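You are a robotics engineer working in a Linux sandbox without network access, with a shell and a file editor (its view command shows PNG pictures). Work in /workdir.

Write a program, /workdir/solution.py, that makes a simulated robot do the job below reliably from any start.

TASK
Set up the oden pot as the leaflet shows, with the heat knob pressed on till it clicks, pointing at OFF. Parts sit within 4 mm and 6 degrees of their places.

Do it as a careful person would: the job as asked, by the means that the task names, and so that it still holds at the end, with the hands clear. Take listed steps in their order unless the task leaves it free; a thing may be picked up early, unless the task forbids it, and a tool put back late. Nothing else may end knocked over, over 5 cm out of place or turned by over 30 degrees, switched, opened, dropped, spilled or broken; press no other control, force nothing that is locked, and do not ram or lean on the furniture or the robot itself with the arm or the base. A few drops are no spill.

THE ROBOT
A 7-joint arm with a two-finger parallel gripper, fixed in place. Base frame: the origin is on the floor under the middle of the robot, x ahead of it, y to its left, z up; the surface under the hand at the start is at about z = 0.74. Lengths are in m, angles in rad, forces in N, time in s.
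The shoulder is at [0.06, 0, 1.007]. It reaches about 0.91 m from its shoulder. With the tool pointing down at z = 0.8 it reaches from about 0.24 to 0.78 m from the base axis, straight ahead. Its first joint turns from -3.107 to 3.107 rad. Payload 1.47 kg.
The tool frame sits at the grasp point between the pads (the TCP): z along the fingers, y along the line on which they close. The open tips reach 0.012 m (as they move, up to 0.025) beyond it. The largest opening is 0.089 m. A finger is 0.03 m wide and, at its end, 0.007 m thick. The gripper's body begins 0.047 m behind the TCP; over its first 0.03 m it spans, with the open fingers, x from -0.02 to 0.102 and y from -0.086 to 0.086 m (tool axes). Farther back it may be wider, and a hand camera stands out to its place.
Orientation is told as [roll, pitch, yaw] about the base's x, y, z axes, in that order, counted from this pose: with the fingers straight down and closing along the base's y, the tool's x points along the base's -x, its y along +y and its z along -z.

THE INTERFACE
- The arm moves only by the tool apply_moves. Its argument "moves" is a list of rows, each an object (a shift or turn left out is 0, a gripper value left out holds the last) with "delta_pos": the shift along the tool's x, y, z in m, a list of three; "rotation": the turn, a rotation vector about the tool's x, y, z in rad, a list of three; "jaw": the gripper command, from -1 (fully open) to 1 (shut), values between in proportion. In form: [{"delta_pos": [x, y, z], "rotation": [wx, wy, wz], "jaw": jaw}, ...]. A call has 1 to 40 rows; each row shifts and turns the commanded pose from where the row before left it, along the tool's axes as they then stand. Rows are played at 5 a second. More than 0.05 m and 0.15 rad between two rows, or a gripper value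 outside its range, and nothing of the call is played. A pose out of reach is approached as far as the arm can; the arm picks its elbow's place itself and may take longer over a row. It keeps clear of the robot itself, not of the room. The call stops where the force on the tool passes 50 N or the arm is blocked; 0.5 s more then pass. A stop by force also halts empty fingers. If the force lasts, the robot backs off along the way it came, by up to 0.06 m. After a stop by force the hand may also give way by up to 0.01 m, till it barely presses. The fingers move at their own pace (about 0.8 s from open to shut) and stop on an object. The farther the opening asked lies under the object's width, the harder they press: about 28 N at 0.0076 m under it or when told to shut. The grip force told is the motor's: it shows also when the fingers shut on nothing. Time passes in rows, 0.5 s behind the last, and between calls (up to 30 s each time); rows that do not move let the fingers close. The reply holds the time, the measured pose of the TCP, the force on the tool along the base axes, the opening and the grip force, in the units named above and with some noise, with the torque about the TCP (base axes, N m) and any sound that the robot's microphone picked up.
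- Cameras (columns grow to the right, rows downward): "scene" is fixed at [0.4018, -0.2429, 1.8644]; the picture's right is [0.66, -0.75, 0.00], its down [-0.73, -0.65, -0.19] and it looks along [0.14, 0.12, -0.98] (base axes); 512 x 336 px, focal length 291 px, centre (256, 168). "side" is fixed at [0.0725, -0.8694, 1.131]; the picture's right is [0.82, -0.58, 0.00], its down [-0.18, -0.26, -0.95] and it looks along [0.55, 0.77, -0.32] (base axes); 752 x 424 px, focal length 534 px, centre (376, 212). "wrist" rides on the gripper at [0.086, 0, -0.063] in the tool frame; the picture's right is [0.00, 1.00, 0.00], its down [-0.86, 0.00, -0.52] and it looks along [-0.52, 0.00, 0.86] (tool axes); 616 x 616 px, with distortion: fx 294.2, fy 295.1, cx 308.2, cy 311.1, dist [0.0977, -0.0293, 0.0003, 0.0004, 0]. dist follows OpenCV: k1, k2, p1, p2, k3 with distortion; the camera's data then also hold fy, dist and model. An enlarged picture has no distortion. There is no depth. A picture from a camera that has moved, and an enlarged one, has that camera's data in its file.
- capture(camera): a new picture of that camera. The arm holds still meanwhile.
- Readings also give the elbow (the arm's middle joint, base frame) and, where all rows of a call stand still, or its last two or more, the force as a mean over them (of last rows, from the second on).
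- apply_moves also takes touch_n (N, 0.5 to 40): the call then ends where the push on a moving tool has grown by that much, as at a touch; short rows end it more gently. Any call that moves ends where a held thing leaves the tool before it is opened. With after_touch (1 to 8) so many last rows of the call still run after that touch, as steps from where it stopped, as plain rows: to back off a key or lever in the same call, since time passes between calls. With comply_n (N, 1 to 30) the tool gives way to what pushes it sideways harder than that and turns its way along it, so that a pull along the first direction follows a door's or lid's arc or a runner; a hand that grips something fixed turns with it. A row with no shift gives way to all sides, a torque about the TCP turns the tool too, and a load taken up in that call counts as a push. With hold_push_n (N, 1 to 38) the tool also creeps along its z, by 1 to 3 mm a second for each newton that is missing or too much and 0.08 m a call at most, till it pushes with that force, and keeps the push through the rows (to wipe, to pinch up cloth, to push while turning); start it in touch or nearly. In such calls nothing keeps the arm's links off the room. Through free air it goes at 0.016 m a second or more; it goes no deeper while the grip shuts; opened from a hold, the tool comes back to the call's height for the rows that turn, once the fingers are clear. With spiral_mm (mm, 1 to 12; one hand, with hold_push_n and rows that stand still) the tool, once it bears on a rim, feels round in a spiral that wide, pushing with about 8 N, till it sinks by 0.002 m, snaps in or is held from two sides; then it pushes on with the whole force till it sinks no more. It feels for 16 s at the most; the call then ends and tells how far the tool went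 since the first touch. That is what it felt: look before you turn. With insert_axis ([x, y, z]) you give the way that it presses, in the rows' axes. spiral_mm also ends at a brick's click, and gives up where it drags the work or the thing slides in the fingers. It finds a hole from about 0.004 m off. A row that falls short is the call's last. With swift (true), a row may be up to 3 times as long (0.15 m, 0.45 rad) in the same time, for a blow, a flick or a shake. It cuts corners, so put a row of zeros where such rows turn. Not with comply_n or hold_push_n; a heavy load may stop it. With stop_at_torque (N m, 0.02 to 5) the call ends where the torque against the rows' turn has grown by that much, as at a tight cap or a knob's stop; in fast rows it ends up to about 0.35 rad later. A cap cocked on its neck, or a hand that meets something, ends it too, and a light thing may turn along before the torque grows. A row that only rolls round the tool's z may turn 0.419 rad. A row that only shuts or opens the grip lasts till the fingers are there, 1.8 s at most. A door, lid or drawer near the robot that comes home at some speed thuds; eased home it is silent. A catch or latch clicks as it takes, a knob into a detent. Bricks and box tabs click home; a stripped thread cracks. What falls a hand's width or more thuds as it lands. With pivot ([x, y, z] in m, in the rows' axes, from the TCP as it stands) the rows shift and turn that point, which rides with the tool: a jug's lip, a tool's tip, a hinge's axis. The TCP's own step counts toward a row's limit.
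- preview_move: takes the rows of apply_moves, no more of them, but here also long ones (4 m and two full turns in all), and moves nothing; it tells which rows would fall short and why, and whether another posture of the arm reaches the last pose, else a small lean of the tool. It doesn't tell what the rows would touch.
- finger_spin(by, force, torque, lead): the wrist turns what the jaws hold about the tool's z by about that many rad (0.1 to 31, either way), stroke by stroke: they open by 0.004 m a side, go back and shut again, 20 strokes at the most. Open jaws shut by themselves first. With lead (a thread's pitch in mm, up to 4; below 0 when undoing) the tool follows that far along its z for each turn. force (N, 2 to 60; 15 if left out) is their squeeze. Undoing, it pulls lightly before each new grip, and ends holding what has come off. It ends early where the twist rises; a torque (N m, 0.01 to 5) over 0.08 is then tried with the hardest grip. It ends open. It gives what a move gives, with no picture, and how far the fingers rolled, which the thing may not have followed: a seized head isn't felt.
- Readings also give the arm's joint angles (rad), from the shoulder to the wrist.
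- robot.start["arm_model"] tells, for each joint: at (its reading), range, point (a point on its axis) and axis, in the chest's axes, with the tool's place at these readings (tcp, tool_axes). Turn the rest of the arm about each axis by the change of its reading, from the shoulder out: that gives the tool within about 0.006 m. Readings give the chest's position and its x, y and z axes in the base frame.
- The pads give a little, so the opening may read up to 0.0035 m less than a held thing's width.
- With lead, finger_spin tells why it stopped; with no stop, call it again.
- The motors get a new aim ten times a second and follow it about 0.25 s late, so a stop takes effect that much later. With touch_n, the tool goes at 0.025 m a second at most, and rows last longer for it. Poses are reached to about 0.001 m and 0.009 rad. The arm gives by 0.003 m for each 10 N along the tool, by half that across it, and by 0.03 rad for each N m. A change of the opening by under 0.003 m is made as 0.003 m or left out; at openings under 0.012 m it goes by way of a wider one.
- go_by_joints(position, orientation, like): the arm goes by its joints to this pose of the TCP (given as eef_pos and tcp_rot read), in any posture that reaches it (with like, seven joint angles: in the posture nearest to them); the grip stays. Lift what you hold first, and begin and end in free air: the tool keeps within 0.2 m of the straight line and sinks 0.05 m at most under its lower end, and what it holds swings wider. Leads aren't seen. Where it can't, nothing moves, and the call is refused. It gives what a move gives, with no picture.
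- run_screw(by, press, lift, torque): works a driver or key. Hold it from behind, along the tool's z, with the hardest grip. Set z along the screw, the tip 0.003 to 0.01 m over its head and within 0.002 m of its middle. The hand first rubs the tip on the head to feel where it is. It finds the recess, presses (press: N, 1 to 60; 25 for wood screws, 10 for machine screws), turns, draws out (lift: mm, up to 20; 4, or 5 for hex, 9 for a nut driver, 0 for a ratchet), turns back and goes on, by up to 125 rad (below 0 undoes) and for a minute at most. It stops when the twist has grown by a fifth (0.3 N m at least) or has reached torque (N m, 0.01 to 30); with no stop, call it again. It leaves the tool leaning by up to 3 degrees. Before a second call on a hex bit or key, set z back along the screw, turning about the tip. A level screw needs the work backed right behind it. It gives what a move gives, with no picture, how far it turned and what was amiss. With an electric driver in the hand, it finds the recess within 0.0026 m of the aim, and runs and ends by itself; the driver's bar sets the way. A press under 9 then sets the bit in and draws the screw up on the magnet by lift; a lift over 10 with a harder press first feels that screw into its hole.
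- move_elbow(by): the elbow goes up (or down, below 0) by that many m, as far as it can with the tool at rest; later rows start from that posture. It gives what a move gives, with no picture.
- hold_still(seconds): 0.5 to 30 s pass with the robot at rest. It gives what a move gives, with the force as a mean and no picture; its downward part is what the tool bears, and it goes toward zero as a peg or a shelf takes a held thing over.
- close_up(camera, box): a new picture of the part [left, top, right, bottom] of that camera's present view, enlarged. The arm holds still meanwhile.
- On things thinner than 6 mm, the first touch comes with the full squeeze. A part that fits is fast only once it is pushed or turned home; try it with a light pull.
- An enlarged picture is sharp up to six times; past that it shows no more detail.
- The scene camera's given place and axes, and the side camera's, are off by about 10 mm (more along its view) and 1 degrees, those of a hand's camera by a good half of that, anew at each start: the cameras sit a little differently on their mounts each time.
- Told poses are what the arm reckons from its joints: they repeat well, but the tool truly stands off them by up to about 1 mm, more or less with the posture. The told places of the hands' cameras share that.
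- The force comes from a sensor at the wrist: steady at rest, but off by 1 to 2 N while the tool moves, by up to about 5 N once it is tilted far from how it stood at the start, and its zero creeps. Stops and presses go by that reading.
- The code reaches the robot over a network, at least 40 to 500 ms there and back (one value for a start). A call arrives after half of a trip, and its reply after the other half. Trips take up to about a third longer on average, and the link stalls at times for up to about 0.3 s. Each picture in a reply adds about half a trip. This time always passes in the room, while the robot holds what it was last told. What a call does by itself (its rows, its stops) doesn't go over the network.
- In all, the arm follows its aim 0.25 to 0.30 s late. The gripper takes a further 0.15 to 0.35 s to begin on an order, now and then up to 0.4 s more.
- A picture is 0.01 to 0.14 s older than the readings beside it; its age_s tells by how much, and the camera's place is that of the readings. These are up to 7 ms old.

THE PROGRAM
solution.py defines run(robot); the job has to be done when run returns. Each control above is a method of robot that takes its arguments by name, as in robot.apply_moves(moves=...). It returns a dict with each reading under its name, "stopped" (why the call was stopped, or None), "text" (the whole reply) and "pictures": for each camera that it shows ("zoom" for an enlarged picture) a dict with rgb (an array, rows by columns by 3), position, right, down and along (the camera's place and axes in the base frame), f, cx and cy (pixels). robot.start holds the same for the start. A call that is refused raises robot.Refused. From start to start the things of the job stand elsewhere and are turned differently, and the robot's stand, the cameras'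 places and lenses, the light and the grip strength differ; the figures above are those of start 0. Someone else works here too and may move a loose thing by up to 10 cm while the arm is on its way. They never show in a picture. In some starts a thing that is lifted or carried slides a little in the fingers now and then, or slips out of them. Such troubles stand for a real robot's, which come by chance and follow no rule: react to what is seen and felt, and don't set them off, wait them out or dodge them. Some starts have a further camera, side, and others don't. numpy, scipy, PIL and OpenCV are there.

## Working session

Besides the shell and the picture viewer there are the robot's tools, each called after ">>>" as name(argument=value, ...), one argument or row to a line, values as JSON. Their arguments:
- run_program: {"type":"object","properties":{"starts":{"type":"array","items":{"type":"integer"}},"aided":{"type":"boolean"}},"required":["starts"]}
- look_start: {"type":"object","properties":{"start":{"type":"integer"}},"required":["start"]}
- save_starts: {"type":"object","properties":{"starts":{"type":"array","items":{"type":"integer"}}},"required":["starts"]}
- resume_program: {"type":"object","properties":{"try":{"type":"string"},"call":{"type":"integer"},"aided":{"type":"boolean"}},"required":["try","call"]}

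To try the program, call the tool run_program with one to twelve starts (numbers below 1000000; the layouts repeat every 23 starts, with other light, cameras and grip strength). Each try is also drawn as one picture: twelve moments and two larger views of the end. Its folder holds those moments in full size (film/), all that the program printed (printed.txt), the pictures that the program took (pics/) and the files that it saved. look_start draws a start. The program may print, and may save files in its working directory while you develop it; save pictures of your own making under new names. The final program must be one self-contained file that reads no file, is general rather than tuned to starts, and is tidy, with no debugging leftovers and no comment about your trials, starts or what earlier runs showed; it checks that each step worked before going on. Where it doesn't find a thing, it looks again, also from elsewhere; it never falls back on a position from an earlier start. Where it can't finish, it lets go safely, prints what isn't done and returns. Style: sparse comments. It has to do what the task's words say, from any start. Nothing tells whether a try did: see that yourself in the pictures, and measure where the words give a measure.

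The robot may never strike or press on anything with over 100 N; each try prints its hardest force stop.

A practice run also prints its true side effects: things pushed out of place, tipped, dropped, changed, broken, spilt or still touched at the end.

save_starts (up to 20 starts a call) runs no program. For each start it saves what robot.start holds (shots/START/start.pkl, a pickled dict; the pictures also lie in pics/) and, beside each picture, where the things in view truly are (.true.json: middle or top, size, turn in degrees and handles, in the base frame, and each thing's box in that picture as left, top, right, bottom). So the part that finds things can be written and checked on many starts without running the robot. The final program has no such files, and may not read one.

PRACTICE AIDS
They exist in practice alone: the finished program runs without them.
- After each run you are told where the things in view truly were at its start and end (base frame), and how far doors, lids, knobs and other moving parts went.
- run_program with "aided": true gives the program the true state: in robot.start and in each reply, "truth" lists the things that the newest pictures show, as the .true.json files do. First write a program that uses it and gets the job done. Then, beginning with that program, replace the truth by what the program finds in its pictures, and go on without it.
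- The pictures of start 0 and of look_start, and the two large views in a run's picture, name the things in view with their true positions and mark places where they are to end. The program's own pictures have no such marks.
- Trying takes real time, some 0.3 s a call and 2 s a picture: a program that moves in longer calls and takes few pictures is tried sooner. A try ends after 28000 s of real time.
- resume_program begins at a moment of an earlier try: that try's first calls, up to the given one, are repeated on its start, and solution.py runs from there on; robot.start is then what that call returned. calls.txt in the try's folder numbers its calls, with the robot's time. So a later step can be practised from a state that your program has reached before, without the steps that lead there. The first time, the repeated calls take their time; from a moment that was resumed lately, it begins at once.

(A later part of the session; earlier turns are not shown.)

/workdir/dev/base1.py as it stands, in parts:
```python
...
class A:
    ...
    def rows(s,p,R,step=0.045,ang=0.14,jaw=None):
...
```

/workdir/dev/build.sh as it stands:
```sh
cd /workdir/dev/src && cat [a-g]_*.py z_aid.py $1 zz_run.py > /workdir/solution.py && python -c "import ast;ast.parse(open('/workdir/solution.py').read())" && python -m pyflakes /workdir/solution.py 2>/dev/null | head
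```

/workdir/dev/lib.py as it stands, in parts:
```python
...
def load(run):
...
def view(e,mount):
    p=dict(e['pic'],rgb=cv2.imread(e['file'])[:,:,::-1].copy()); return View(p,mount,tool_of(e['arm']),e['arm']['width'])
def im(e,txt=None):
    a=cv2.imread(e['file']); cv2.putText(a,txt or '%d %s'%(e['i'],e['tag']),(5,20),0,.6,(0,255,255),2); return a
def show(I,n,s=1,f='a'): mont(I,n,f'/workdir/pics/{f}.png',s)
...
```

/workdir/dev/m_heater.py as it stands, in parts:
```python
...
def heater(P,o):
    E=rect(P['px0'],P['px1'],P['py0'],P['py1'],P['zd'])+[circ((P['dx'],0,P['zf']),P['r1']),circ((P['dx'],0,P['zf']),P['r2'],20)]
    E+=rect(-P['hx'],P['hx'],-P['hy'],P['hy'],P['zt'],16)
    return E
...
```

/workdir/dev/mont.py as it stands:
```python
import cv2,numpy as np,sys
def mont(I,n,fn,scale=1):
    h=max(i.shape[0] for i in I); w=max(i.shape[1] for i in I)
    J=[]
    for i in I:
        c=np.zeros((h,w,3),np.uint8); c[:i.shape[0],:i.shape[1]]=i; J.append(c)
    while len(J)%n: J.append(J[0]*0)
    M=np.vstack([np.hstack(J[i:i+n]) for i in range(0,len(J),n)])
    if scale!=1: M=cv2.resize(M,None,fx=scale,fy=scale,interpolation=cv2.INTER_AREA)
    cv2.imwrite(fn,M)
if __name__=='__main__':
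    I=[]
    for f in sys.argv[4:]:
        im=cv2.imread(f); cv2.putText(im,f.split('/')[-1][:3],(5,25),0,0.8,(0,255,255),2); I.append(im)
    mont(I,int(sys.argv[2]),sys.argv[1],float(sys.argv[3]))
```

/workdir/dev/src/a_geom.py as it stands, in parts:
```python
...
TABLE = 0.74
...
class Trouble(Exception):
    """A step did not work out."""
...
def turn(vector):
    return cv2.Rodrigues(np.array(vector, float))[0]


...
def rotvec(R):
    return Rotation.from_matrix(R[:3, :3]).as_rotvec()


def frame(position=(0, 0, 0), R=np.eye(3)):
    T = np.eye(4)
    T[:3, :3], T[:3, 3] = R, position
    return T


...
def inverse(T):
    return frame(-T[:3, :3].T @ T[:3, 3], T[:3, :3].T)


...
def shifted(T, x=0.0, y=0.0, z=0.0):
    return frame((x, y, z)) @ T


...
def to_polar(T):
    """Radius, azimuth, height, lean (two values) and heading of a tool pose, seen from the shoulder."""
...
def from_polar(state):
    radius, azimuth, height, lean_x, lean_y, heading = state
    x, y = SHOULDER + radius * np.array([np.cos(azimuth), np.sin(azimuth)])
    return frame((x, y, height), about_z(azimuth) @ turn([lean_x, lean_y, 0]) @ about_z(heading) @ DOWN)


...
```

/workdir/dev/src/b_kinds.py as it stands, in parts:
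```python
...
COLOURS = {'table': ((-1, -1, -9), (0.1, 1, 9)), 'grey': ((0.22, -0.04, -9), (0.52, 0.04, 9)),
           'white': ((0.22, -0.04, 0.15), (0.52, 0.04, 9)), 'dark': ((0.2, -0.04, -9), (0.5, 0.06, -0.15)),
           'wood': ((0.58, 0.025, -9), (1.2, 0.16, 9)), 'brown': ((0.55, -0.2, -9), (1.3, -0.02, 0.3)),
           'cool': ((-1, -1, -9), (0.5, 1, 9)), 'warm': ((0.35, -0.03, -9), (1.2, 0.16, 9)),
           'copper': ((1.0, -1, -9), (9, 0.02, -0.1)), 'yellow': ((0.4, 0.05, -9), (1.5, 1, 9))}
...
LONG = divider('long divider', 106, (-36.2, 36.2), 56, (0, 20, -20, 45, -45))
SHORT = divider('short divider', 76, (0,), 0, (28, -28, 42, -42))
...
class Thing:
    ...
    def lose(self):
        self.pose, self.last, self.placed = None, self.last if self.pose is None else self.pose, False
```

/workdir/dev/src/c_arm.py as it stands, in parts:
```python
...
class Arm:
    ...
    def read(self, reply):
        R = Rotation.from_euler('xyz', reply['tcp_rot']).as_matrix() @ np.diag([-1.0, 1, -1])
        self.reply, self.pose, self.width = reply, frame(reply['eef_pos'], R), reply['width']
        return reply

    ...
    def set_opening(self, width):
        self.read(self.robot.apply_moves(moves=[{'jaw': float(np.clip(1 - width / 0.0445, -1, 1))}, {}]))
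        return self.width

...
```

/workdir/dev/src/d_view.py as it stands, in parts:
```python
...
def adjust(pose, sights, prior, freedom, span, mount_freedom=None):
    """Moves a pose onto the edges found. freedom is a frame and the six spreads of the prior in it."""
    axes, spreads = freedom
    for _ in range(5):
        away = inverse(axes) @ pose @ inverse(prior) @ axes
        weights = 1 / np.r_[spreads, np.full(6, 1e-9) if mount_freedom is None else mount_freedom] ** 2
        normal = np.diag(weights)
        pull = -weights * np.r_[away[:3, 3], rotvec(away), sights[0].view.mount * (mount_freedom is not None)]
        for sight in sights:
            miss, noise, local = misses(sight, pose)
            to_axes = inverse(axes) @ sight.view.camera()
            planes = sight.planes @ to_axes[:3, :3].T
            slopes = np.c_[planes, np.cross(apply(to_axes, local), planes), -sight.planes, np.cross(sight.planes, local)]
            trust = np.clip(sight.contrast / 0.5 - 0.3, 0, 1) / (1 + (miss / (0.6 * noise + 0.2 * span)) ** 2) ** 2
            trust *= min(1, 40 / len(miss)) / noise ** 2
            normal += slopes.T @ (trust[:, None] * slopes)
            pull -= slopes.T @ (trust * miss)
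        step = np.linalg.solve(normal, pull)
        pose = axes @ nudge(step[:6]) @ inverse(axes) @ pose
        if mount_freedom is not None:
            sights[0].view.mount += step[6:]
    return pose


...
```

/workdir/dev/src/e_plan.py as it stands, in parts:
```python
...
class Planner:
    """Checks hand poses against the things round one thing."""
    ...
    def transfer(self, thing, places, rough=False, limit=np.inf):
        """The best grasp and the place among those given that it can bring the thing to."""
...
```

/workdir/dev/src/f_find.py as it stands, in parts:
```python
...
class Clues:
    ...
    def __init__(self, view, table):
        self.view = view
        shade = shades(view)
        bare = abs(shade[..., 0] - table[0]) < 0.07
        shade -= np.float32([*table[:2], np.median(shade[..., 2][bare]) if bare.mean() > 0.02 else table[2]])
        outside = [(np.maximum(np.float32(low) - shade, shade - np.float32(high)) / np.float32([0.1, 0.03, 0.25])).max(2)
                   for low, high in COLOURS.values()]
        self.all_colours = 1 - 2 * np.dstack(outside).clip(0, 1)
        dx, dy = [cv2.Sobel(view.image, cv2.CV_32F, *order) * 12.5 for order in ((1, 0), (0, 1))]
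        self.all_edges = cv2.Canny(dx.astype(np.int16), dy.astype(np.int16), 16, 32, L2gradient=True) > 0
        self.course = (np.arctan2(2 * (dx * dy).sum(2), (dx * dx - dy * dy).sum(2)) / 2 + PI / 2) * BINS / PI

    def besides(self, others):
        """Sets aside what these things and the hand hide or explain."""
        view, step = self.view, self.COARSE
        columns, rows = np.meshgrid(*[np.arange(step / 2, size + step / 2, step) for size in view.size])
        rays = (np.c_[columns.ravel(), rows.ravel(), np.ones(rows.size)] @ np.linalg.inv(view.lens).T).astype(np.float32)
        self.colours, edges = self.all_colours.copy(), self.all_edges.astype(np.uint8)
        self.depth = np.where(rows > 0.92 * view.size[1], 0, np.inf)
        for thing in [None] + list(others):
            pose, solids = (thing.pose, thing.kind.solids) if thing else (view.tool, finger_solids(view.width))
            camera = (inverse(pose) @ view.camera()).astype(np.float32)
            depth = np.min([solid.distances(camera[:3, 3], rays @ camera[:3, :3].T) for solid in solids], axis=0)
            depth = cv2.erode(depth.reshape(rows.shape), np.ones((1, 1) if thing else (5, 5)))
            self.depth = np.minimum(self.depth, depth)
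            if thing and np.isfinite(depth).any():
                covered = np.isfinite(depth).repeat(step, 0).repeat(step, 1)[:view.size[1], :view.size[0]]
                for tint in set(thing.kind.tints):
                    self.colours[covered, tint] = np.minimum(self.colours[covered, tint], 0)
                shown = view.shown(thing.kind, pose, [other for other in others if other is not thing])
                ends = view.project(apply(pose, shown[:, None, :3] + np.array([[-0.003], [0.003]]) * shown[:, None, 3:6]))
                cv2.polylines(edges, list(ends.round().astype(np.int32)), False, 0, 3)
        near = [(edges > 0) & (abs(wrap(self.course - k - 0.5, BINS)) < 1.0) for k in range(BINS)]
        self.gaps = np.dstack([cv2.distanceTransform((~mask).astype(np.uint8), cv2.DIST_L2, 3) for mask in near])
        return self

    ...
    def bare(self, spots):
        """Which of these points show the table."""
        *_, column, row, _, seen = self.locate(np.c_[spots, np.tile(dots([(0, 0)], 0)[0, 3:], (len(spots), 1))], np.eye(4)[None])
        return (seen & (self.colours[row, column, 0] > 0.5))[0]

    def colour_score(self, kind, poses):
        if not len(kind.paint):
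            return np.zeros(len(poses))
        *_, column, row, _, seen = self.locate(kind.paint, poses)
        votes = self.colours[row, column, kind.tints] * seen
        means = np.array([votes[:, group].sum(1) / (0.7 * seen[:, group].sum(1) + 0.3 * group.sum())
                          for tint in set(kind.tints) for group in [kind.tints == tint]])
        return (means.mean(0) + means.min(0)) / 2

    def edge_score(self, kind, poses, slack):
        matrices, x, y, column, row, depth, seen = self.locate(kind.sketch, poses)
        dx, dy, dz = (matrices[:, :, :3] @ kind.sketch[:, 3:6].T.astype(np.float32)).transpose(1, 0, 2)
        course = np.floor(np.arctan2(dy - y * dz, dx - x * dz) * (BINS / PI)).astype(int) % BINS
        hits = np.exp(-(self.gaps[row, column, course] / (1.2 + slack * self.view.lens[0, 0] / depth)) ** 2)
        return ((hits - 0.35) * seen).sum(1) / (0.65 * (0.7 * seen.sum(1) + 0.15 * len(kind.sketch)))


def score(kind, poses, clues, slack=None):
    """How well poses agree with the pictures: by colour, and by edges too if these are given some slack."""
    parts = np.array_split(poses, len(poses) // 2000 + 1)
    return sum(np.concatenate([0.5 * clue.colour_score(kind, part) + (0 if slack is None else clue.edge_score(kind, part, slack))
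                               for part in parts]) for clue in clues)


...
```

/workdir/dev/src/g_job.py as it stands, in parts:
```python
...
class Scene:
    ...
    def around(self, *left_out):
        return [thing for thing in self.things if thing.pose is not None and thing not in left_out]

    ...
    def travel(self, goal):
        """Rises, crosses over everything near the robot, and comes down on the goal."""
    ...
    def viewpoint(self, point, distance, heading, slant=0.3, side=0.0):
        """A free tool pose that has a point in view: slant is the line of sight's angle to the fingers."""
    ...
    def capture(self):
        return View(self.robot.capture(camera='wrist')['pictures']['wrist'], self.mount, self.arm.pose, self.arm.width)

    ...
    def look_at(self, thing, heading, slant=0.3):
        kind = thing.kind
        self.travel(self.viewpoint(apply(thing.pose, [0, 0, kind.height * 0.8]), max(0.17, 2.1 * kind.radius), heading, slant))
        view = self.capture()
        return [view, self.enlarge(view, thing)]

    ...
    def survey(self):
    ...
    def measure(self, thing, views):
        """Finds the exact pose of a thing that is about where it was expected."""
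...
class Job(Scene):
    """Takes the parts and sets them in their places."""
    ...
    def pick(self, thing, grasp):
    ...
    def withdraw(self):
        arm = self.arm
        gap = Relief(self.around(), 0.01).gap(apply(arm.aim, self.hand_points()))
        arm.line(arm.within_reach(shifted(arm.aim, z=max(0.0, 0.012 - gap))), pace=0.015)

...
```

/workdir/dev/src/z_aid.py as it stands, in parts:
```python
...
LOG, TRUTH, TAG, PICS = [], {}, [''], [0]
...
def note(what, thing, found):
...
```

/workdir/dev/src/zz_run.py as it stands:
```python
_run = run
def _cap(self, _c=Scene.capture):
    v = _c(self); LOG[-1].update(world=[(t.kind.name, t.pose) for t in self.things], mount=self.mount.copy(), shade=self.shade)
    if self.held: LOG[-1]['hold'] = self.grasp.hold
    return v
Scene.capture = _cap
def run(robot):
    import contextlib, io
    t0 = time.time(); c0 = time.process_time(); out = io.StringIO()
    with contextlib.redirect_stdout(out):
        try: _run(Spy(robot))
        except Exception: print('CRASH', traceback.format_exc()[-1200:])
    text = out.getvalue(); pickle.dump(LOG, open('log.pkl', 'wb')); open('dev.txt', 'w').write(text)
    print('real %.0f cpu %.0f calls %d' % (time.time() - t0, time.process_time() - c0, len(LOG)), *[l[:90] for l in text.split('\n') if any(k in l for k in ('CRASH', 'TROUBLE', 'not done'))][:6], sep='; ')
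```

View /workdir/pics/a.png

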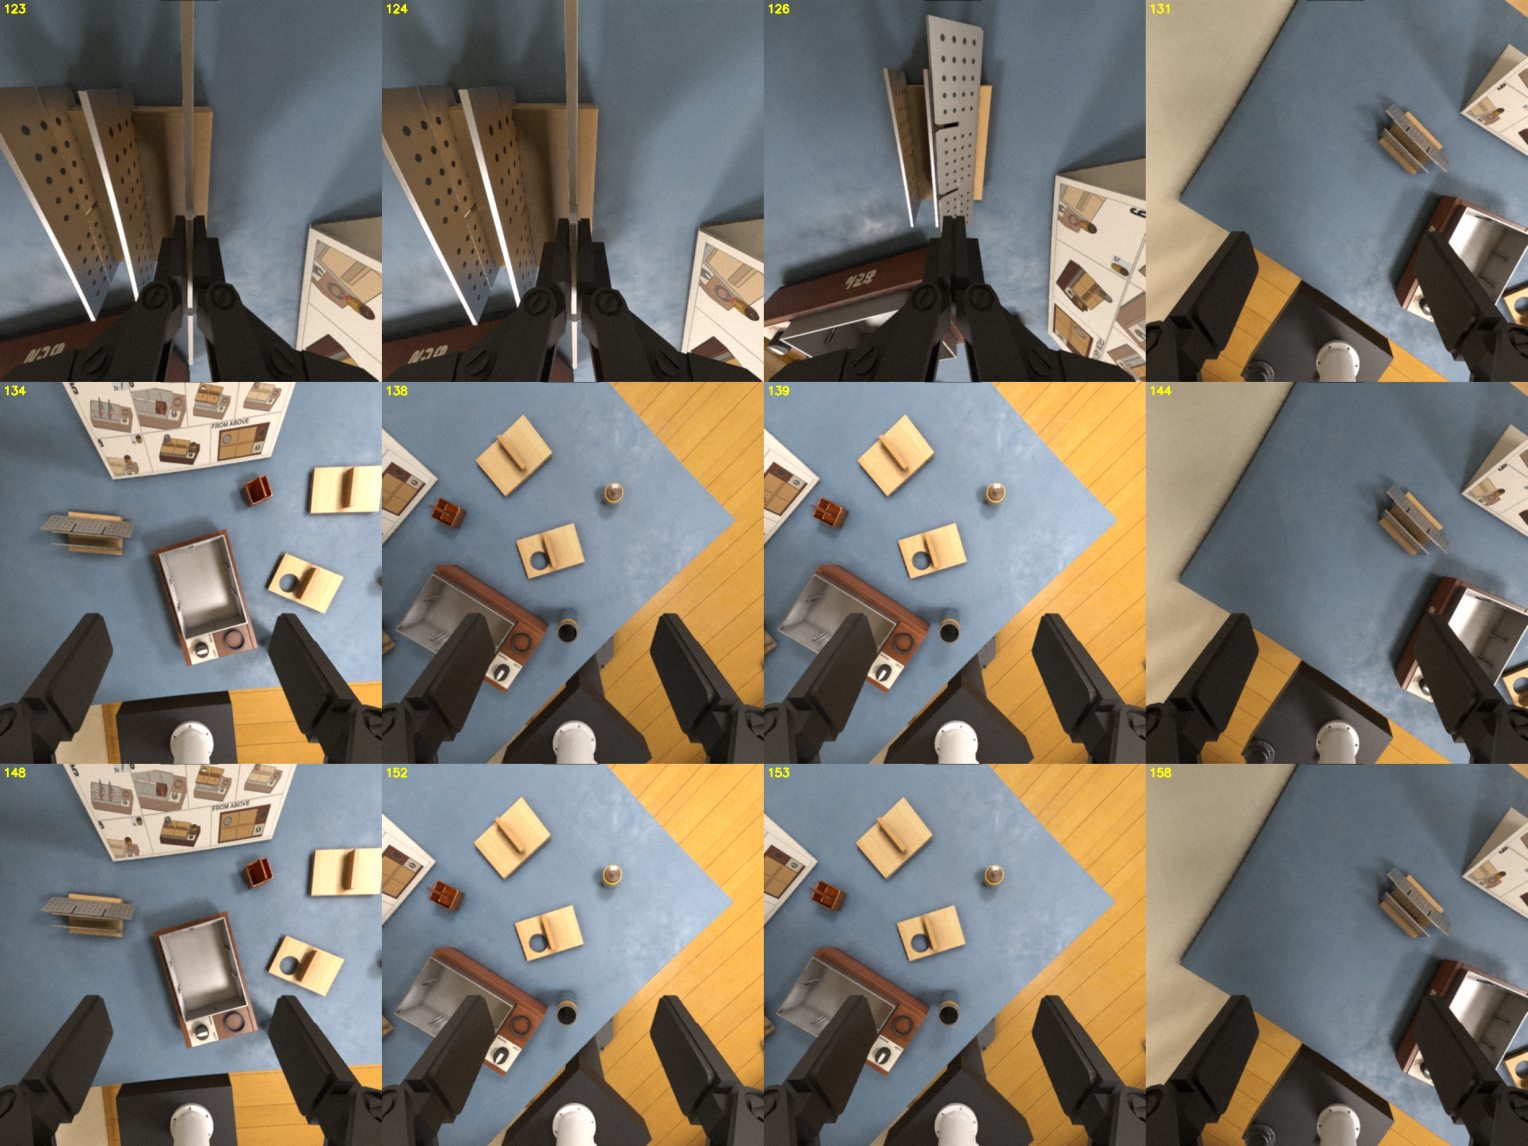

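```bash
cd /workdir/dev; cp -r src src_014; python - <<'E'
import re
def sub(f,a,b,n=1):
    s=open(f).read(); assert a in s,(f,a); open(f,'w').write(s.replace(a,b) if n==0 else s.replace(a,b,n))
sub('src/d_view.py',"""            sights[0].view.mount += step[6:]
    return pose
""","""            sights[0].view.mount += step[6:]
    return frame(pose[:3, 3], turn(rotvec(pose)))
""")
sub('src/f_find.py',"""        outside = [(np.maximum(np.float32(low) - shade, shade - np.float32(high)) / np.float32([0.1, 0.03, 0.25])).max(2)
                   for low, high in COLOURS.values()]
        self.all_colours = 1 - 2 * np.dstack(outside).clip(0, 1)
""","""        outside = ((np.maximum(np.float32(low) - shade, shade - np.float32(high)) / np.float32([0.1, 0.03, 0.25])).max(2)
                   for low, high in COLOURS.values())
        self.all_colours = np.dstack([(100 - 200 * distance.clip(0, 1)).astype(np.int8) for distance in outside])
""")
sub('src/f_find.py',"""        self.gaps = np.dstack([cv2.distanceTransform((~mask).astype(np.uint8), cv2.DIST_L2, 3) for mask in near])
""","""        self.gaps = np.dstack([cv2.convertScaleAbs(cv2.distanceTransform((~mask).astype(np.uint8), cv2.DIST_L2, 3), alpha=3)
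                               for mask in near])
""")
sub('src/f_find.py',"self.colours[row, column, 0] > 0.5","self.colours[row, column, 0] > 50")
sub('src/f_find.py',"votes = self.colours[row, column, kind.tints] * seen","votes = self.colours[row, column, kind.tints] * seen / 100")
sub('src/f_find.py',"(1.2 + slack * self.view.lens[0, 0] / depth)","(3.6 + 3 * slack * self.view.lens[0, 0] / depth)")
sub('src/f_find.py',"len(poses) // 2000 + 1","len(poses) // 1000 + 1")
sub('src/zz_run.py',"print('real %.0f cpu %.0f calls %d' % (time.time() - t0, time.process_time() - c0, len(LOG)),","import resource\n    print('real %.0f cpu %.0f calls %d MB %d' % (time.time() - t0, time.process_time() - c0, len(LOG), resource.getrusage(resource.RUSAGE_SELF).ru_maxrss / 1000),")
E
cat > src/x_drops.py <<'E'

def drop_on_way(job, goal, row):
    arm = job.arm
    def play(poses, **k):
        batch = [arm.aim] + list(poses[:row + 3]); rows = []
        for i, (a, b) in enumerate(zip(batch, batch[1:])):
            s = inverse(a) @ b; rows.append({'delta_pos': s[:3, 3].tolist(), 'rotation': rotvec(s).tolist()})
            if i == row: rows[-1]['jaw'] = float(1 - (arm.width + .005) / 0.0445)
        arm.read(arm.robot.apply_moves(moves=rows)); arm.aim = arm.pose
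        del arm.play
        job.held.pose = arm.pose @ job.grasp.hold; job.held.lose(); job.held = None
        raise Trouble('it slipped out of the fingers')
    arm.play = play
    job.travel(goal)

def _run(robot):
    job = Job(robot); job.survey(); arm = job.arm
    rnd = np.random.default_rng(int(job.heater.pose[0, 3] * 1e6))
    P = job.parts; far = rnd.random() < .6
    for thing in [P[2]] + [P[3]] * far + [P[5], P[8], P[9], P[0], P[6]]:
        try:
            if thing.pose is None or not job.measure(thing, job.look_at(thing, 0)): continue
            grasp, _ = Planner(arm, job.around(thing)).transfer(thing, lambda g: [g.tool @ g.hold])
            if not grasp: continue
            first = thing.pose
            job.pick(thing, grasp)
            st = to_polar(arm.aim)
            try:
                if thing is P[2] and far:
                    job.travel(from_polar([.5, np.sign(st[1]) * 1.0, .9, 0, 0, st[5]])); drop_on_way(job, shifted(arm.aim, x=.1), 0)
                elif thing.kind in (LONG, SHORT):
                    drop_on_way(job, from_polar([.45, 0, .95, 0, 0, st[5]]), rnd.integers(0, 5))
                else:
                    job.travel(from_polar([min(st[0], .6), st[1], st[2] + .07, 0, -.9 if thing is not P[6] else -.4, 0])); drop_on_way(job, shifted(arm.aim, z=.03), 0)
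            except Trouble as t: note(str(t), thing, None)
            arm.set_opening(.089)
            point = np.r_[thing.last[:2, 3], TABLE + 0.04]
            for heading, side in ((-1.2, 0.3), (0, 0), (1.2, -0.3)):
                job.travel(job.viewpoint(point, 0.3, heading, 0.25, side)); job.capture(); LOG[-1].update(drop=P.index(thing), last=thing.last, first=first)
        except Trouble as t:
            note('TROUBLE %s' % t, thing, None); arm.set_opening(.05); job.held = None; job.withdraw()
E
sh build.sh x_drops.py
```

```text
(no output)
```

>>> run_program(
  starts=[2,3,5,6,9,10],
  aided=true,
)

```text
start 2: the program ran to its end; ended at 608 s after 353 calls; force stops 0; side effects: none; picture: runs/015_start2/film.png
truly, at the start (base frame, m): oden heater middle [0.376, -0.037, 0.781], turned 61.0 degrees; inner pan middle [0.422, 0.324, 0.775], turned 99.0 degrees; long divider middle [0.662, 0.095, 0.778], turned -71.0 degrees; short divider middle [0.594, 0.072, 0.778], turned -71.0 degrees; short divider middle [0.628, 0.083, 0.778], turned -71.0 degrees; tofu basket middle [0.528, -0.424, 0.768], turned -92.0 degrees; pierced lid middle [0.366, -0.348, 0.758], turned 123.0 degrees; plain lid middle [0.695, -0.354, 0.758], turned 155.0 degrees; sake warmer middle [0.602, -0.102, 0.802], turned 159.0 degrees; mustard pot middle [0.673, -0.193, 0.767], turned -170.0 degrees; heat knob middle [0.483, -0.516, 0.75], turned 48.0 degrees; divider stand middle [0.626, 0.083, 0.752], turned -71.0 degrees
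truly, at the end (base frame, m): oden heater middle [0.376, -0.037, 0.781], turned 61.0 degrees; inner pan middle [0.361, -0.064, 0.799], turned 61.0 degrees; long divider middle [0.361, -0.065, 0.796], turned 61.0 degrees; short divider middle [0.344, -0.096, 0.796], turned -29.0 degrees; short divider middle [0.379, -0.033, 0.796], turned -29.0 degrees; tofu basket middle [0.431, -0.02, 0.796], turned 62.0 degrees; pierced lid middle [0.334, -0.114, 0.847], turned 61.0 degrees; plain lid middle [0.388, -0.016, 0.847], turned -119.0 degrees; sake warmer middle [0.292, -0.109, 0.83], turned 154.0 degrees; mustard pot middle [0.397, 0.088, 0.837], turned -98.0 degrees; heat knob middle [0.472, 0.046, 0.821], turned 62.0 degrees; divider stand middle [0.626, 0.083, 0.752], turned -71.0 degrees
real 519 cpu 51 calls 353 MB 386

start 3: the program ran to its end; ended at 635 s after 367 calls; force stops 0; side effects: none; picture: runs/015_start3/film.png
truly, at the start (base frame, m): oden heater middle [0.483, 0.099, 0.781], turned -86.0 degrees; inner pan middle [0.434, 0.428, 0.775], turned 44.0 degrees; long divider middle [0.72, 0.26, 0.778], turned -63.0 degrees; short divider middle [0.656, 0.227, 0.778], turned -63.0 degrees; short divider middle [0.688, 0.243, 0.778], turned -63.0 degrees; tofu basket middle [0.74, -0.257, 0.768], turned 66.0 degrees; pierced lid middle [0.347, -0.185, 0.758], turned 177.0 degrees; plain lid middle [0.615, -0.183, 0.758], turned 170.0 degrees; sake warmer middle [0.701, -0.038, 0.802], turned 48.0 degrees; mustard pot middle [0.575, -0.425, 0.767], turned 108.0 degrees; heat knob middle [0.636, -0.329, 0.75], turned 22.0 degrees
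truly, at the end (base frame, m): oden heater middle [0.483, 0.099, 0.781], turned -85.0 degrees; inner pan middle [0.481, 0.128, 0.799], turned 95.0 degrees; long divider middle [0.48, 0.128, 0.796], turned 94.0 degrees; short divider middle [0.477, 0.163, 0.796], turned 4.0 degrees; short divider middle [0.483, 0.091, 0.796], turned 4.0 degrees; tofu basket middle [0.447, 0.053, 0.796], turned 95.0 degrees; pierced lid middle [0.477, 0.184, 0.847], turned -85.0 degrees; plain lid middle [0.484, 0.071, 0.847], turned -85.0 degrees; sake warmer middle [0.514, 0.202, 0.83], turned 85.0 degrees; mustard pot middle [0.534, -0.016, 0.837], turned -117.0 degrees; heat knob middle [0.447, -0.024, 0.821], turned -85.0 degrees; divider stand middle [0.686, 0.242, 0.752], turned -63.0 degrees
real 556 cpu 53 calls 367 MB 382

start 5: the program ran to its end; ended at 812 s after 578 calls; force stops 0; side effects: none; picture: runs/015_start5/film.png
truly, at the start (base frame, m): oden heater middle [0.545, -0.113, 0.781], turned -89.0 degrees; inner pan middle [0.398, 0.189, 0.775], turned -23.0 degrees; long divider middle [0.723, 0.219, 0.778], turned -60.0 degrees; short divider middle [0.661, 0.183, 0.778], turned -60.0 degrees; short divider middle [0.692, 0.201, 0.778], turned -60.0 degrees; tofu basket middle [0.652, -0.635, 0.768], turned 69.0 degrees; pierced lid middle [0.557, -0.378, 0.758], turned 11.0 degrees; plain lid middle [0.731, -0.297, 0.758], turned 1.0 degrees; sake warmer middle [0.723, -0.162, 0.802], turned 11.0 degrees; mustard pot middle [0.673, -0.528, 0.767], turned 118.0 degrees; heat knob middle [0.567, -0.509, 0.75], turned 17.0 degrees
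truly, at the end (base frame, m): oden heater middle [0.545, -0.113, 0.781], turned -89.0 degrees; inner pan middle [0.542, -0.083, 0.799], turned -89.0 degrees; long divider middle [0.542, -0.083, 0.796], turned -89.0 degrees; short divider middle [0.542, -0.047, 0.796], turned 1.0 degrees; short divider middle [0.542, -0.119, 0.796], turned 1.0 degrees; tofu basket middle [0.503, -0.157, 0.796], turned 91.0 degrees; pierced lid middle [0.541, -0.028, 0.847], turned -89.0 degrees; plain lid middle [0.543, -0.14, 0.847], turned -89.0 degrees; sake warmer middle [0.579, -0.012, 0.83], turned 28.0 degrees; mustard pot middle [0.589, -0.233, 0.837], turned 76.0 degrees; heat knob middle [0.501, -0.233, 0.821], turned -89.0 degrees; leaflet middle [0.918, -0.144, 0.873], turned -93.0 degrees
real 708 cpu 72 calls 578 MB 383

start 6: the program ran to its end; ended at 204 s after 112 calls; force stops 0; side effects: none; picture: runs/015_start6/film.png
truly, at the start (base frame, m): oden heater middle [0.504, -0.062, 0.781], turned -9.0 degrees; inner pan middle [0.434, 0.267, 0.775], turned -22.0 degrees; long divider middle [0.739, 0.217, 0.778], turned -73.0 degrees; short divider middle [0.67, 0.196, 0.778], turned -73.0 degrees; short divider middle [0.705, 0.206, 0.778], turned -73.0 degrees; tofu basket middle [0.379, -0.504, 0.768], turned 105.0 degrees; pierced lid middle [0.346, -0.298, 0.758], turned 106.0 degrees; plain lid middle [0.605, -0.376, 0.758], turned -35.0 degrees; sake warmer middle [0.772, -0.352, 0.802], turned 97.0 degrees; mustard pot middle [0.594, -0.566, 0.767], turned -82.0 degrees; heat knob middle [0.474, -0.524, 0.75], turned 67.0 degrees; divider stand middle [0.703, 0.206, 0.752], turned -73.0 degrees
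truly, at the end (base frame, m): oden heater middle [0.504, -0.062, 0.781], turned -9.0 degrees; inner pan middle [0.434, 0.267, 0.775], turned -22.0 degrees; long divider middle [0.739, 0.217, 0.778], turned -73.0 degrees; short divider middle [0.67, 0.196, 0.778], turned -73.0 degrees; short divider middle [0.705, 0.206, 0.778], turned -73.0 degrees; tofu basket middle [0.379, -0.504, 0.768], turned 105.0 degrees; pierced lid middle [0.346, -0.298, 0.758], turned 106.0 degrees; plain lid middle [0.605, -0.376, 0.758], turned -35.0 degrees; sake warmer middle [0.772, -0.352, 0.802], turned 97.0 degrees; mustard pot middle [0.594, -0.566, 0.767], turned -82.0 degrees; heat knob middle [0.55, -0.534, 0.75], turned 116.0 degrees
real 199 cpu 42 calls 112 MB 413; 51/17 heat knob: TROUBLE it slipped out of the fingers; 99/30 heat knob: TROUBLE it was not found; not done heat knob

start 9: the program ran to its end; ended at 727 s after 428 calls; force stops 0; side effects: none; picture: runs/015_start9/film.png
truly, at the start (base frame, m): oden heater middle [0.428, 0.055, 0.781], turned 172.0 degrees; inner pan middle [0.397, 0.31, 0.775], turned 168.0 degrees; long divider middle [0.715, 0.244, 0.778], turned -81.0 degrees; short divider middle [0.644, 0.233, 0.778], turned -81.0 degrees; short divider middle [0.679, 0.238, 0.778], turned -81.0 degrees; tofu basket middle [0.789, -0.384, 0.768], turned -58.0 degrees; pierced lid middle [0.435, -0.229, 0.758], turned -174.0 degrees; plain lid middle [0.664, -0.174, 0.758], turned -167.0 degrees; sake warmer middle [0.675, 0.015, 0.802], turned 104.0 degrees; mustard pot middle [0.669, -0.528, 0.767], turned -157.0 degrees; heat knob middle [0.436, -0.423, 0.75], turned -141.0 degrees
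truly, at the end (base frame, m): oden heater middle [0.428, 0.055, 0.781], turned 172.0 degrees; inner pan middle [0.458, 0.05, 0.799], turned 172.0 degrees; long divider middle [0.459, 0.049, 0.796], turned 172.0 degrees; short divider middle [0.495, 0.044, 0.796], turned -98.0 degrees; short divider middle [0.422, 0.054, 0.796], turned 82.0 degrees; tofu basket middle [0.393, 0.099, 0.796], turned -8.0 degrees; pierced lid middle [0.514, 0.042, 0.847], turned 172.0 degrees; plain lid middle [0.403, 0.058, 0.847], turned 172.0 degrees; sake warmer middle [0.525, -0.001, 0.83], turned 92.0 degrees; mustard pot middle [0.305, 0.029, 0.837], turned -109.0 degrees; heat knob middle [0.317, 0.115, 0.821], turned 172.0 degrees
real 623 cpu 58 calls 428 MB 386

start 10: the program ran to its end; ended at 614 s after 436 calls; force stops 0; side effects: none; picture: runs/015_start10/film.png
truly, at the start (base frame, m): oden heater middle [0.507, -0.098, 0.781], turned -87.0 degrees; inner pan middle [0.492, 0.233, 0.775], turned -143.0 degrees; long divider middle [0.751, 0.211, 0.778], turned -76.0 degrees; short divider middle [0.681, 0.194, 0.778], turned -76.0 degrees; short divider middle [0.716, 0.202, 0.778], turned -76.0 degrees; tofu basket middle [0.368, -0.536, 0.768], turned 144.0 degrees; pierced lid middle [0.392, -0.354, 0.758], turned -109.0 degrees; plain lid middle [0.717, -0.382, 0.758], turned -84.0 degrees; sake warmer middle [0.747, 0.023, 0.802], turned 86.0 degrees; mustard pot middle [0.559, -0.472, 0.767], turned -23.0 degrees; heat knob middle [0.494, -0.558, 0.75], turned 171.0 degrees
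truly, at the end (base frame, m): oden heater middle [0.507, -0.098, 0.781], turned -87.0 degrees; inner pan middle [0.507, -0.067, 0.799], turned 93.0 degrees; long divider middle [0.508, -0.067, 0.796], turned 92.0 degrees; short divider middle [0.509, -0.103, 0.796], turned -177.0 degrees; short divider middle [0.506, -0.03, 0.796], turned -177.0 degrees; tofu basket middle [0.472, -0.14, 0.796], turned 93.0 degrees; pierced lid middle [0.505, -0.011, 0.847], turned -88.0 degrees; plain lid middle [0.51, -0.122, 0.847], turned -88.0 degrees; sake warmer middle [0.545, 0.008, 0.83], turned 96.0 degrees; mustard pot middle [0.555, -0.214, 0.837], turned -68.0 degrees; heat knob middle [0.468, -0.219, 0.821], turned -88.0 degrees
real 550 cpu 55 calls 436 MB 384
```

```bash
cd /workdir/dev; sed -n 14,40p ../runs/015_start6/dev.txt | cut -c1-150; for s in 5 9 10; do echo; grep "check\|error\|final\|fetch\|gone\|spiral" ../runs/015_start$s/dev.txt | awk '{print $0}' | cut -c1-125 | grep -B2 -A0 "final\|fetch" | awk '/final|fetch/{split($0,a,": "); n=a[1]; sub(/^[0-9\/]+ /,"",n); if(n==p && n!="short divider" || n==p && c++>0){print l2; print l1; print $0}; p=n} {l2=l1; l1=$0}'; done; cat > tt.py <<'E'
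from lib import *
P=load('015_start6')
print([t for t in P[-1]['truth'] if 'knob' in t['name']])
show([im(e,str(e['n'])) for e in P[18:21]],3,.8)
E
rm -f ../pics/a.png; python tt.py
```

```text
41/16 heat knob: measure s2.80 q0.93 moved [-0.1  0.6  0. ] err [ 0.6  0.3 -0.4] y-0.2 t0/0
41/16 heat knob: final (0, 0, None, 4, 34, 55, 0.0, False) [ 0.67 -0.9   0.77  0.    0.    0.79]
45/17 heat knob: confirm s0.00 q0.88 moved [-0.5  0.1  0. ] err [ 0.   0.4 -0.4] y-0.1 t0/0
   !! 51 apply_moves None stopped in row 15: the held thing left the tool; the commanded pose is now the measured one
51/17 heat knob: TROUBLE it slipped out of the fingers
63/20 heat knob: find s0.09 q0.14 err [271.4 654.   -0.4] y39.6 t0/180 <<<
73/23 heat knob: find s0.35 q0.00 err [-209.5  424.5   -0.4] y-131.3 t0/180 <<<
86/27 heat knob: find s0.65 q0.00 err [ 42.3 474.8  -0.4] y-133.9 t0/180 <<<
99/30 divider stand: gone
99/30 divider stand: find s0.93 q0.58
99/30 heat knob: find s0.43 q0.00 err [ 40.1 472.9  -0.4] y61.8 t0/180 <<<
99/30 heat knob: TROUBLE it was not found
111/33 heat knob: find s0.19 q0.00 err [-208.   422.4   -0.4] y41.9 t0/180 <<<
not done heat knob

66/21 heat knob: check s1.84 q0.91 moved [-1.4 -1.4 -2.1] err [-2.5 -1.9 -1.4] y-0.2 t0/0
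66/21 heat knob: error [ 0.78 -0.46 -0.  ] 4.1
71/23 heat knob: final (0, 0, None, 4, 34, 55, 0.0, False) [ 0.5  -0.49  0.84  0.    0.    0.  ]
97/28 heat knob: check s1.85 q0.90 moved [-0.7 -1.5 -0.6] err [-2.2 -1.8 -1.5] y-0.4 t0/0
97/28 heat knob: error [ 0.74 -1.06 -0.  ] -6.1
101/30 heat knob: final (0, 0, None, 4, 34, 55, 0.0, False) [ 0.5  -0.49  0.84  0.    0.    0.  ]
267/66 short divider: check s1.41 q0.90 moved [ 2.8 -0.7  1.6] err [-2.3 -1.6  2.3] y-0.1 t4/0
267/66 short divider: error [-2.64 -0.49  0.  ] 0.0
271/68 short divider: final (28, 0, 1.5707963267948966, 30, 3, 18, 0.0, False) [ 0.47 -0.26  0.82  0.    0.    0.27]
294/73 short divider: check s1.44 q0.92 moved [ 0.5 -1.5  2.3] err [-0.6 -2.   2.3] y-0.2 t1/0
294/73 short divider: error [ 0.99 -0.05 -0.  ] 0.1
299/75 short divider: final (42, 0, 1.5707963267948966, 30, 3, 18, 0.0, False) [ 0.64  0.23  0.8   0.    0.   -1.27]
299/75 short divider: final (42, 0, 1.5707963267948966, 30, 3, 18, 0.0, False) [ 0.64  0.23  0.8   0.    0.   -1.27]
325/80 short divider: check s0.75 q0.52 moved [ 1.9 -2.9 -1.7] err [ 0.2 -2.6 -1.9] y-0.5 t4/0
329/82 short divider: final (42, 0, 1.5707963267948966, 30, 3, 18, 0.0, False) [ 0.52 -0.09  0.82  0.    0.    0.11]
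353/87 short divider: error [-0.71 -0.35 -0.  ] 0.3
358/89 tofu basket: fetch (0, 0, 0, 8, 56, 84, 0.3, True) [ 0.85 -0.83  0.77  0.31 -0.85  0.35]
383/93 tofu basket: final (0, 0, 1.5707963267948966, 36, 4, 22, 0.0, False) [ 0.66 -0.94  0.8   0.    0.   -1.22]
494/119 sake warmer: error [-0.36  0.04 -0.  ] 0.0
514/126 mustard pot: fetch (0, 0, None, 15, 46, 66, 0.0, False) [ 0.85 -0.66  0.78  0.18 -0.68  0.27]
553/135 mustard pot: final (0, 0, None, 15, 46, 66, 0.0, False) [ 0.66 -0.64  0.78  0.    0.   -0.  ]

204/52 short divider: check s1.55 q0.96 moved [-1.4 -1.5  1. ] err [-0.4  1.1  1.8] y-0.2 t1/0
204/52 short divider: error [-0.79  0.3   0.  ] -0.2
210/54 short divider: final (28, 0, 1.5707963267948966, 30, 3, 18, 0.0, False) [0.62 0.34 0.8  0.   0.   1.38]
235/59 short divider: error [1.14 0.68 0.  ] 0.0
240/61 tofu basket: fetch (0, 0, 1.5707963267948966, 36, 4, 22, 0.0, False) [ 0.81 -0.48  0.81 -0.31 -0.52 -0.54]
262/65 tofu basket: final (0, 0, 1.5707963267948966, 36, 4, 22, 0.0, False) [ 0.66 -0.58  0.8   0.    0.   -0.52]
376/91 sake warmer: error [ 0.11 -1.86 -0.  ] 0.0
381/93 mustard pot: fetch (0, 0, None, 15, 46, 66, 0.0, False) [ 0.8  -0.72  0.78  0.   -0.4  -0.  ]
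403/97 mustard pot: final (0, 0, None, 15, 46, 66, 0.0, False) [ 0.66 -0.7   0.78  0.    0.    0.  ]

233/54 tofu basket: final (0, 0, 1.5707963267948966, 36, 4, 22, 0.0, False) [ 0.62 -1.05  0.8   0.    0.    0.41]
257/59 tofu basket: check s2.26 q0.79 moved [-1.1 -0.6 -9.5] err [-0.7 -0.8 -5.1] y0.6 t1/0 <<<
262/61 tofu basket: final (0, 0, 1.5707963267948966, 36, 4, 22, 0.0, False) [ 0.43 -0.33  0.83  0.    0.   -1.2 ]
262/61 tofu basket: final (0, 0, 1.5707963267948966, 36, 4, 22, 0.0, False) [ 0.43 -0.33  0.83  0.    0.   -1.2 ]
289/66 tofu basket: check s1.97 q0.82 moved [-0.7 -1.4 -3.6] err [-0.4 -0.6 -4.6] y-0.6 t1/0 <<<
294/68 tofu basket: final (0, 0, 1.5707963267948966, 36, 4, 22, 0.0, False) [ 0.44 -0.33  0.83  0.    0.   -1.18]
[{'name': 'heat knob', 'centre': [0.55, -0.534, 0.75], 'size': [0.034, 0.034, 0.02], 'yaw': 116.0, 'tilt': 180, 'foot_top_z': [0.74, 0.76]}]
```

View /workdir/pics/a.png

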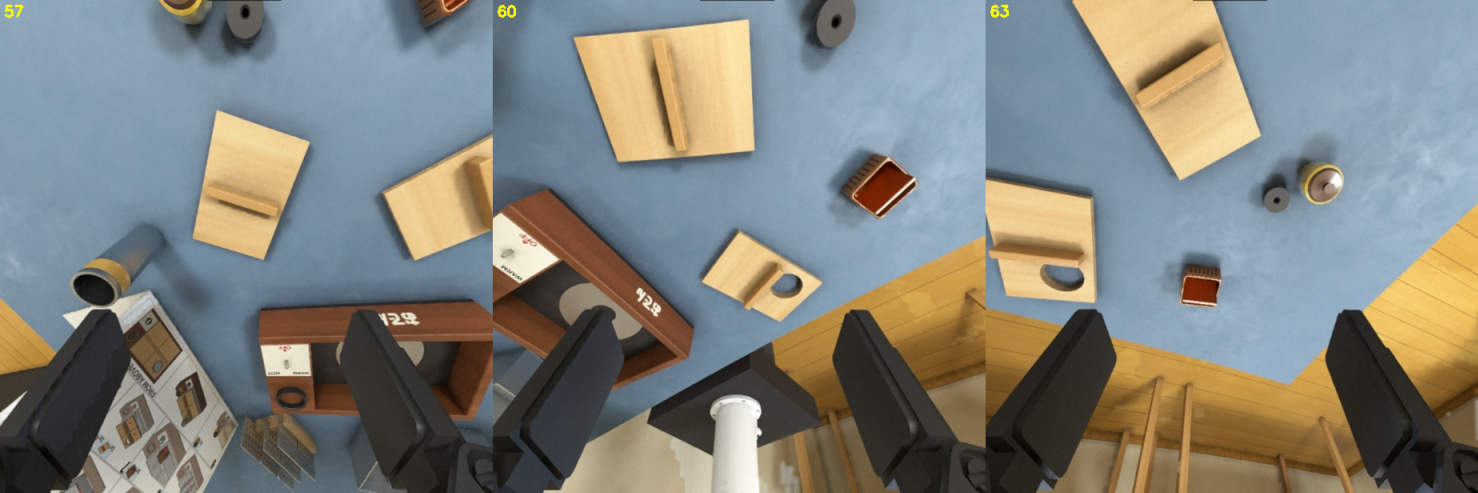

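```bash
cd /workdir/dev; sed -n 14,48p ../runs/015_start5/dev.txt | cut -c1-150; sed -i 's/^_run = run$/_run = globals().get("_run", run)/' src/zz_run.py; sh build.sh x_drops.py; grep -n "_run" ../solution.py
```

```text
42/16 heat knob: measure s2.71 q0.88 moved [-0.  2.  0.] err [-1.9 -0.8 -0.4] y0.5 t0/0
42/16 heat knob: final (0, 0, None, 4, 34, 55, 0.0, False) [ 0.72 -0.79  0.77  0.    0.   -0.  ]
46/17 heat knob: confirm s0.00 q0.77 moved [ 0.1  0.2 -0. ] err [-1.8 -0.6 -0.4] y0.4 t0/0
55/18 heat knob: hold s0.00 q0.81 moved [-0.5 -0.3 -1. ] err [ 0.2 -0.6 -1.9] y-0.3 t1/0
55/18 oden heater: refit s0.00 q0.85 moved [ 0.1  0.3 -0. ] err [-1.9 -1.2 -0. ] y-0.1 t0/0
59/18 heat knob: seat h 2.1 f [1.92 1.85 0.05] t [ 0.05 -0.07  0.  ]
66/21 oden heater: refit s0.00 q0.83 moved [ 0.2 -0.3  0. ] err [-1.7 -1.5  0. ] y-0.2 t0/0
66/21 heat knob: check s1.84 q0.91 moved [-1.4 -1.4 -2.1] err [-2.5 -1.9 -1.4] y-0.2 t0/0
66/21 heat knob: refit s0.00 q0.91 moved [ 0.1 -0.  -0. ] err [-2.5 -1.9 -1.4] y-0.1 t0/0
66/21 heat knob: error [ 0.78 -0.46 -0.  ] 4.1
71/23 heat knob: measure s1.77 q0.83 moved [0.4 1.1 2.3] err [-2.  -0.9  0.9] y-0.0 t1/0
71/23 heat knob: final (0, 0, None, 4, 34, 55, 0.0, False) [ 0.5  -0.49  0.84  0.    0.    0.  ]
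75/24 heat knob: confirm s0.00 q0.68 moved [ 0.3 -0.2 -0. ] err [-1.7 -1.1  0.9] y-0.1 t1/0
75/24 heat knob: rival s0.79 q0.65 moved [ 0.4 -0.4 -0. ] err [-1.7 -1.2  0.9] y-0.4 t0/0
83/25 heat knob: hold s0.00 q0.81 moved [-1.3  0.5 -2.6] err [-2.3  0.1 -1.9] y0.7 t0/0
83/25 oden heater: refit s0.00 q0.84 moved [-0.2  0.3 -0. ] err [-1.9 -1.2 -0. ] y-0.1 t0/0
87/25 heat knob: seat h 8.5 f [-0.02 -0.07 -0.03] t [0.02 0.02 0.  ]
89/25 heat knob: seat h 0.5 f [-0.35  1.53  0.92] t [ 0.07 -0.02  0.  ]
97/28 oden heater: refit s0.00 q0.83 moved [ 0.1 -0.1  0. ] err [-1.8 -1.4 -0. ] y-0.2 t0/0
97/28 heat knob: check s1.85 q0.90 moved [-0.7 -1.5 -0.6] err [-2.2 -1.8 -1.5] y-0.4 t0/0
97/28 heat knob: refit s0.00 q0.90 moved [ 0.1  0.  -0. ] err [-2.2 -1.8 -1.4] y-0.3 t0/0
97/28 heat knob: error [ 0.74 -1.06 -0.  ] -6.1
101/30 heat knob: measure s1.80 q0.78 moved [0.8 1.1 2.6] err [-1.3 -0.8  1.2] y-0.1 t1/0
101/30 heat knob: final (0, 0, None, 4, 34, 55, 0.0, False) [ 0.5  -0.49  0.84  0.    0.    0.  ]
105/31 heat knob: confirm s0.00 q0.69 moved [ 0.2  0.1 -0.1] err [-1.1 -0.8  1.1] y-0.3 t1/0
114/32 heat knob: hold s0.00 q0.85 moved [-1.4 -0.2 -2.7] err [-2.4 -0.4 -1.3] y-0.4 t0/0
114/32 oden heater: refit s0.00 q0.83 moved [-0.2 -0.  -0. ] err [-1.9 -1.4 -0. ] y-0.1 t0/0
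118/32 heat knob: seat h 8.4 f [0.07 0.04 0.11] t [-0.01 -0.02  0.  ]
120/32 heat knob: seat h 8.2 f [ 0.12 -0.07 -0.05] t [0.02 0.02 0.01]
122/32 heat knob: seat h 5.9 f [ 0.08  0.31 -0.16] t [-0.04  0.01  0.  ]
124/32 heat knob: seat h 0.7 f [0.03 0.31 0.82] t [0.02 0.02 0.  ]
132/35 oden heater: refit s0.00 q0.83 moved [ 0.2 -0.4  0. ] err [-1.8 -1.8 -0. ] y-0.2 t0/0
132/35 heat knob: check s1.85 q0.89 moved [-0.6 -1.1 -1.1] err [-2.9 -2.1 -1.8] y-0.2 t0/0
132/35 heat knob: refit s0.00 q0.89 moved [ 0.3  0.1 -0. ] err [-2.7 -1.9 -1.4] y-0.1 t0/0
132/35 heat knob: error [ 0.53 -0.58 -0.  ] 0.1
1418:def _run(robot):
1444:_run = globals().get("_run", run)
1454:        try: _run(Spy(robot))
```

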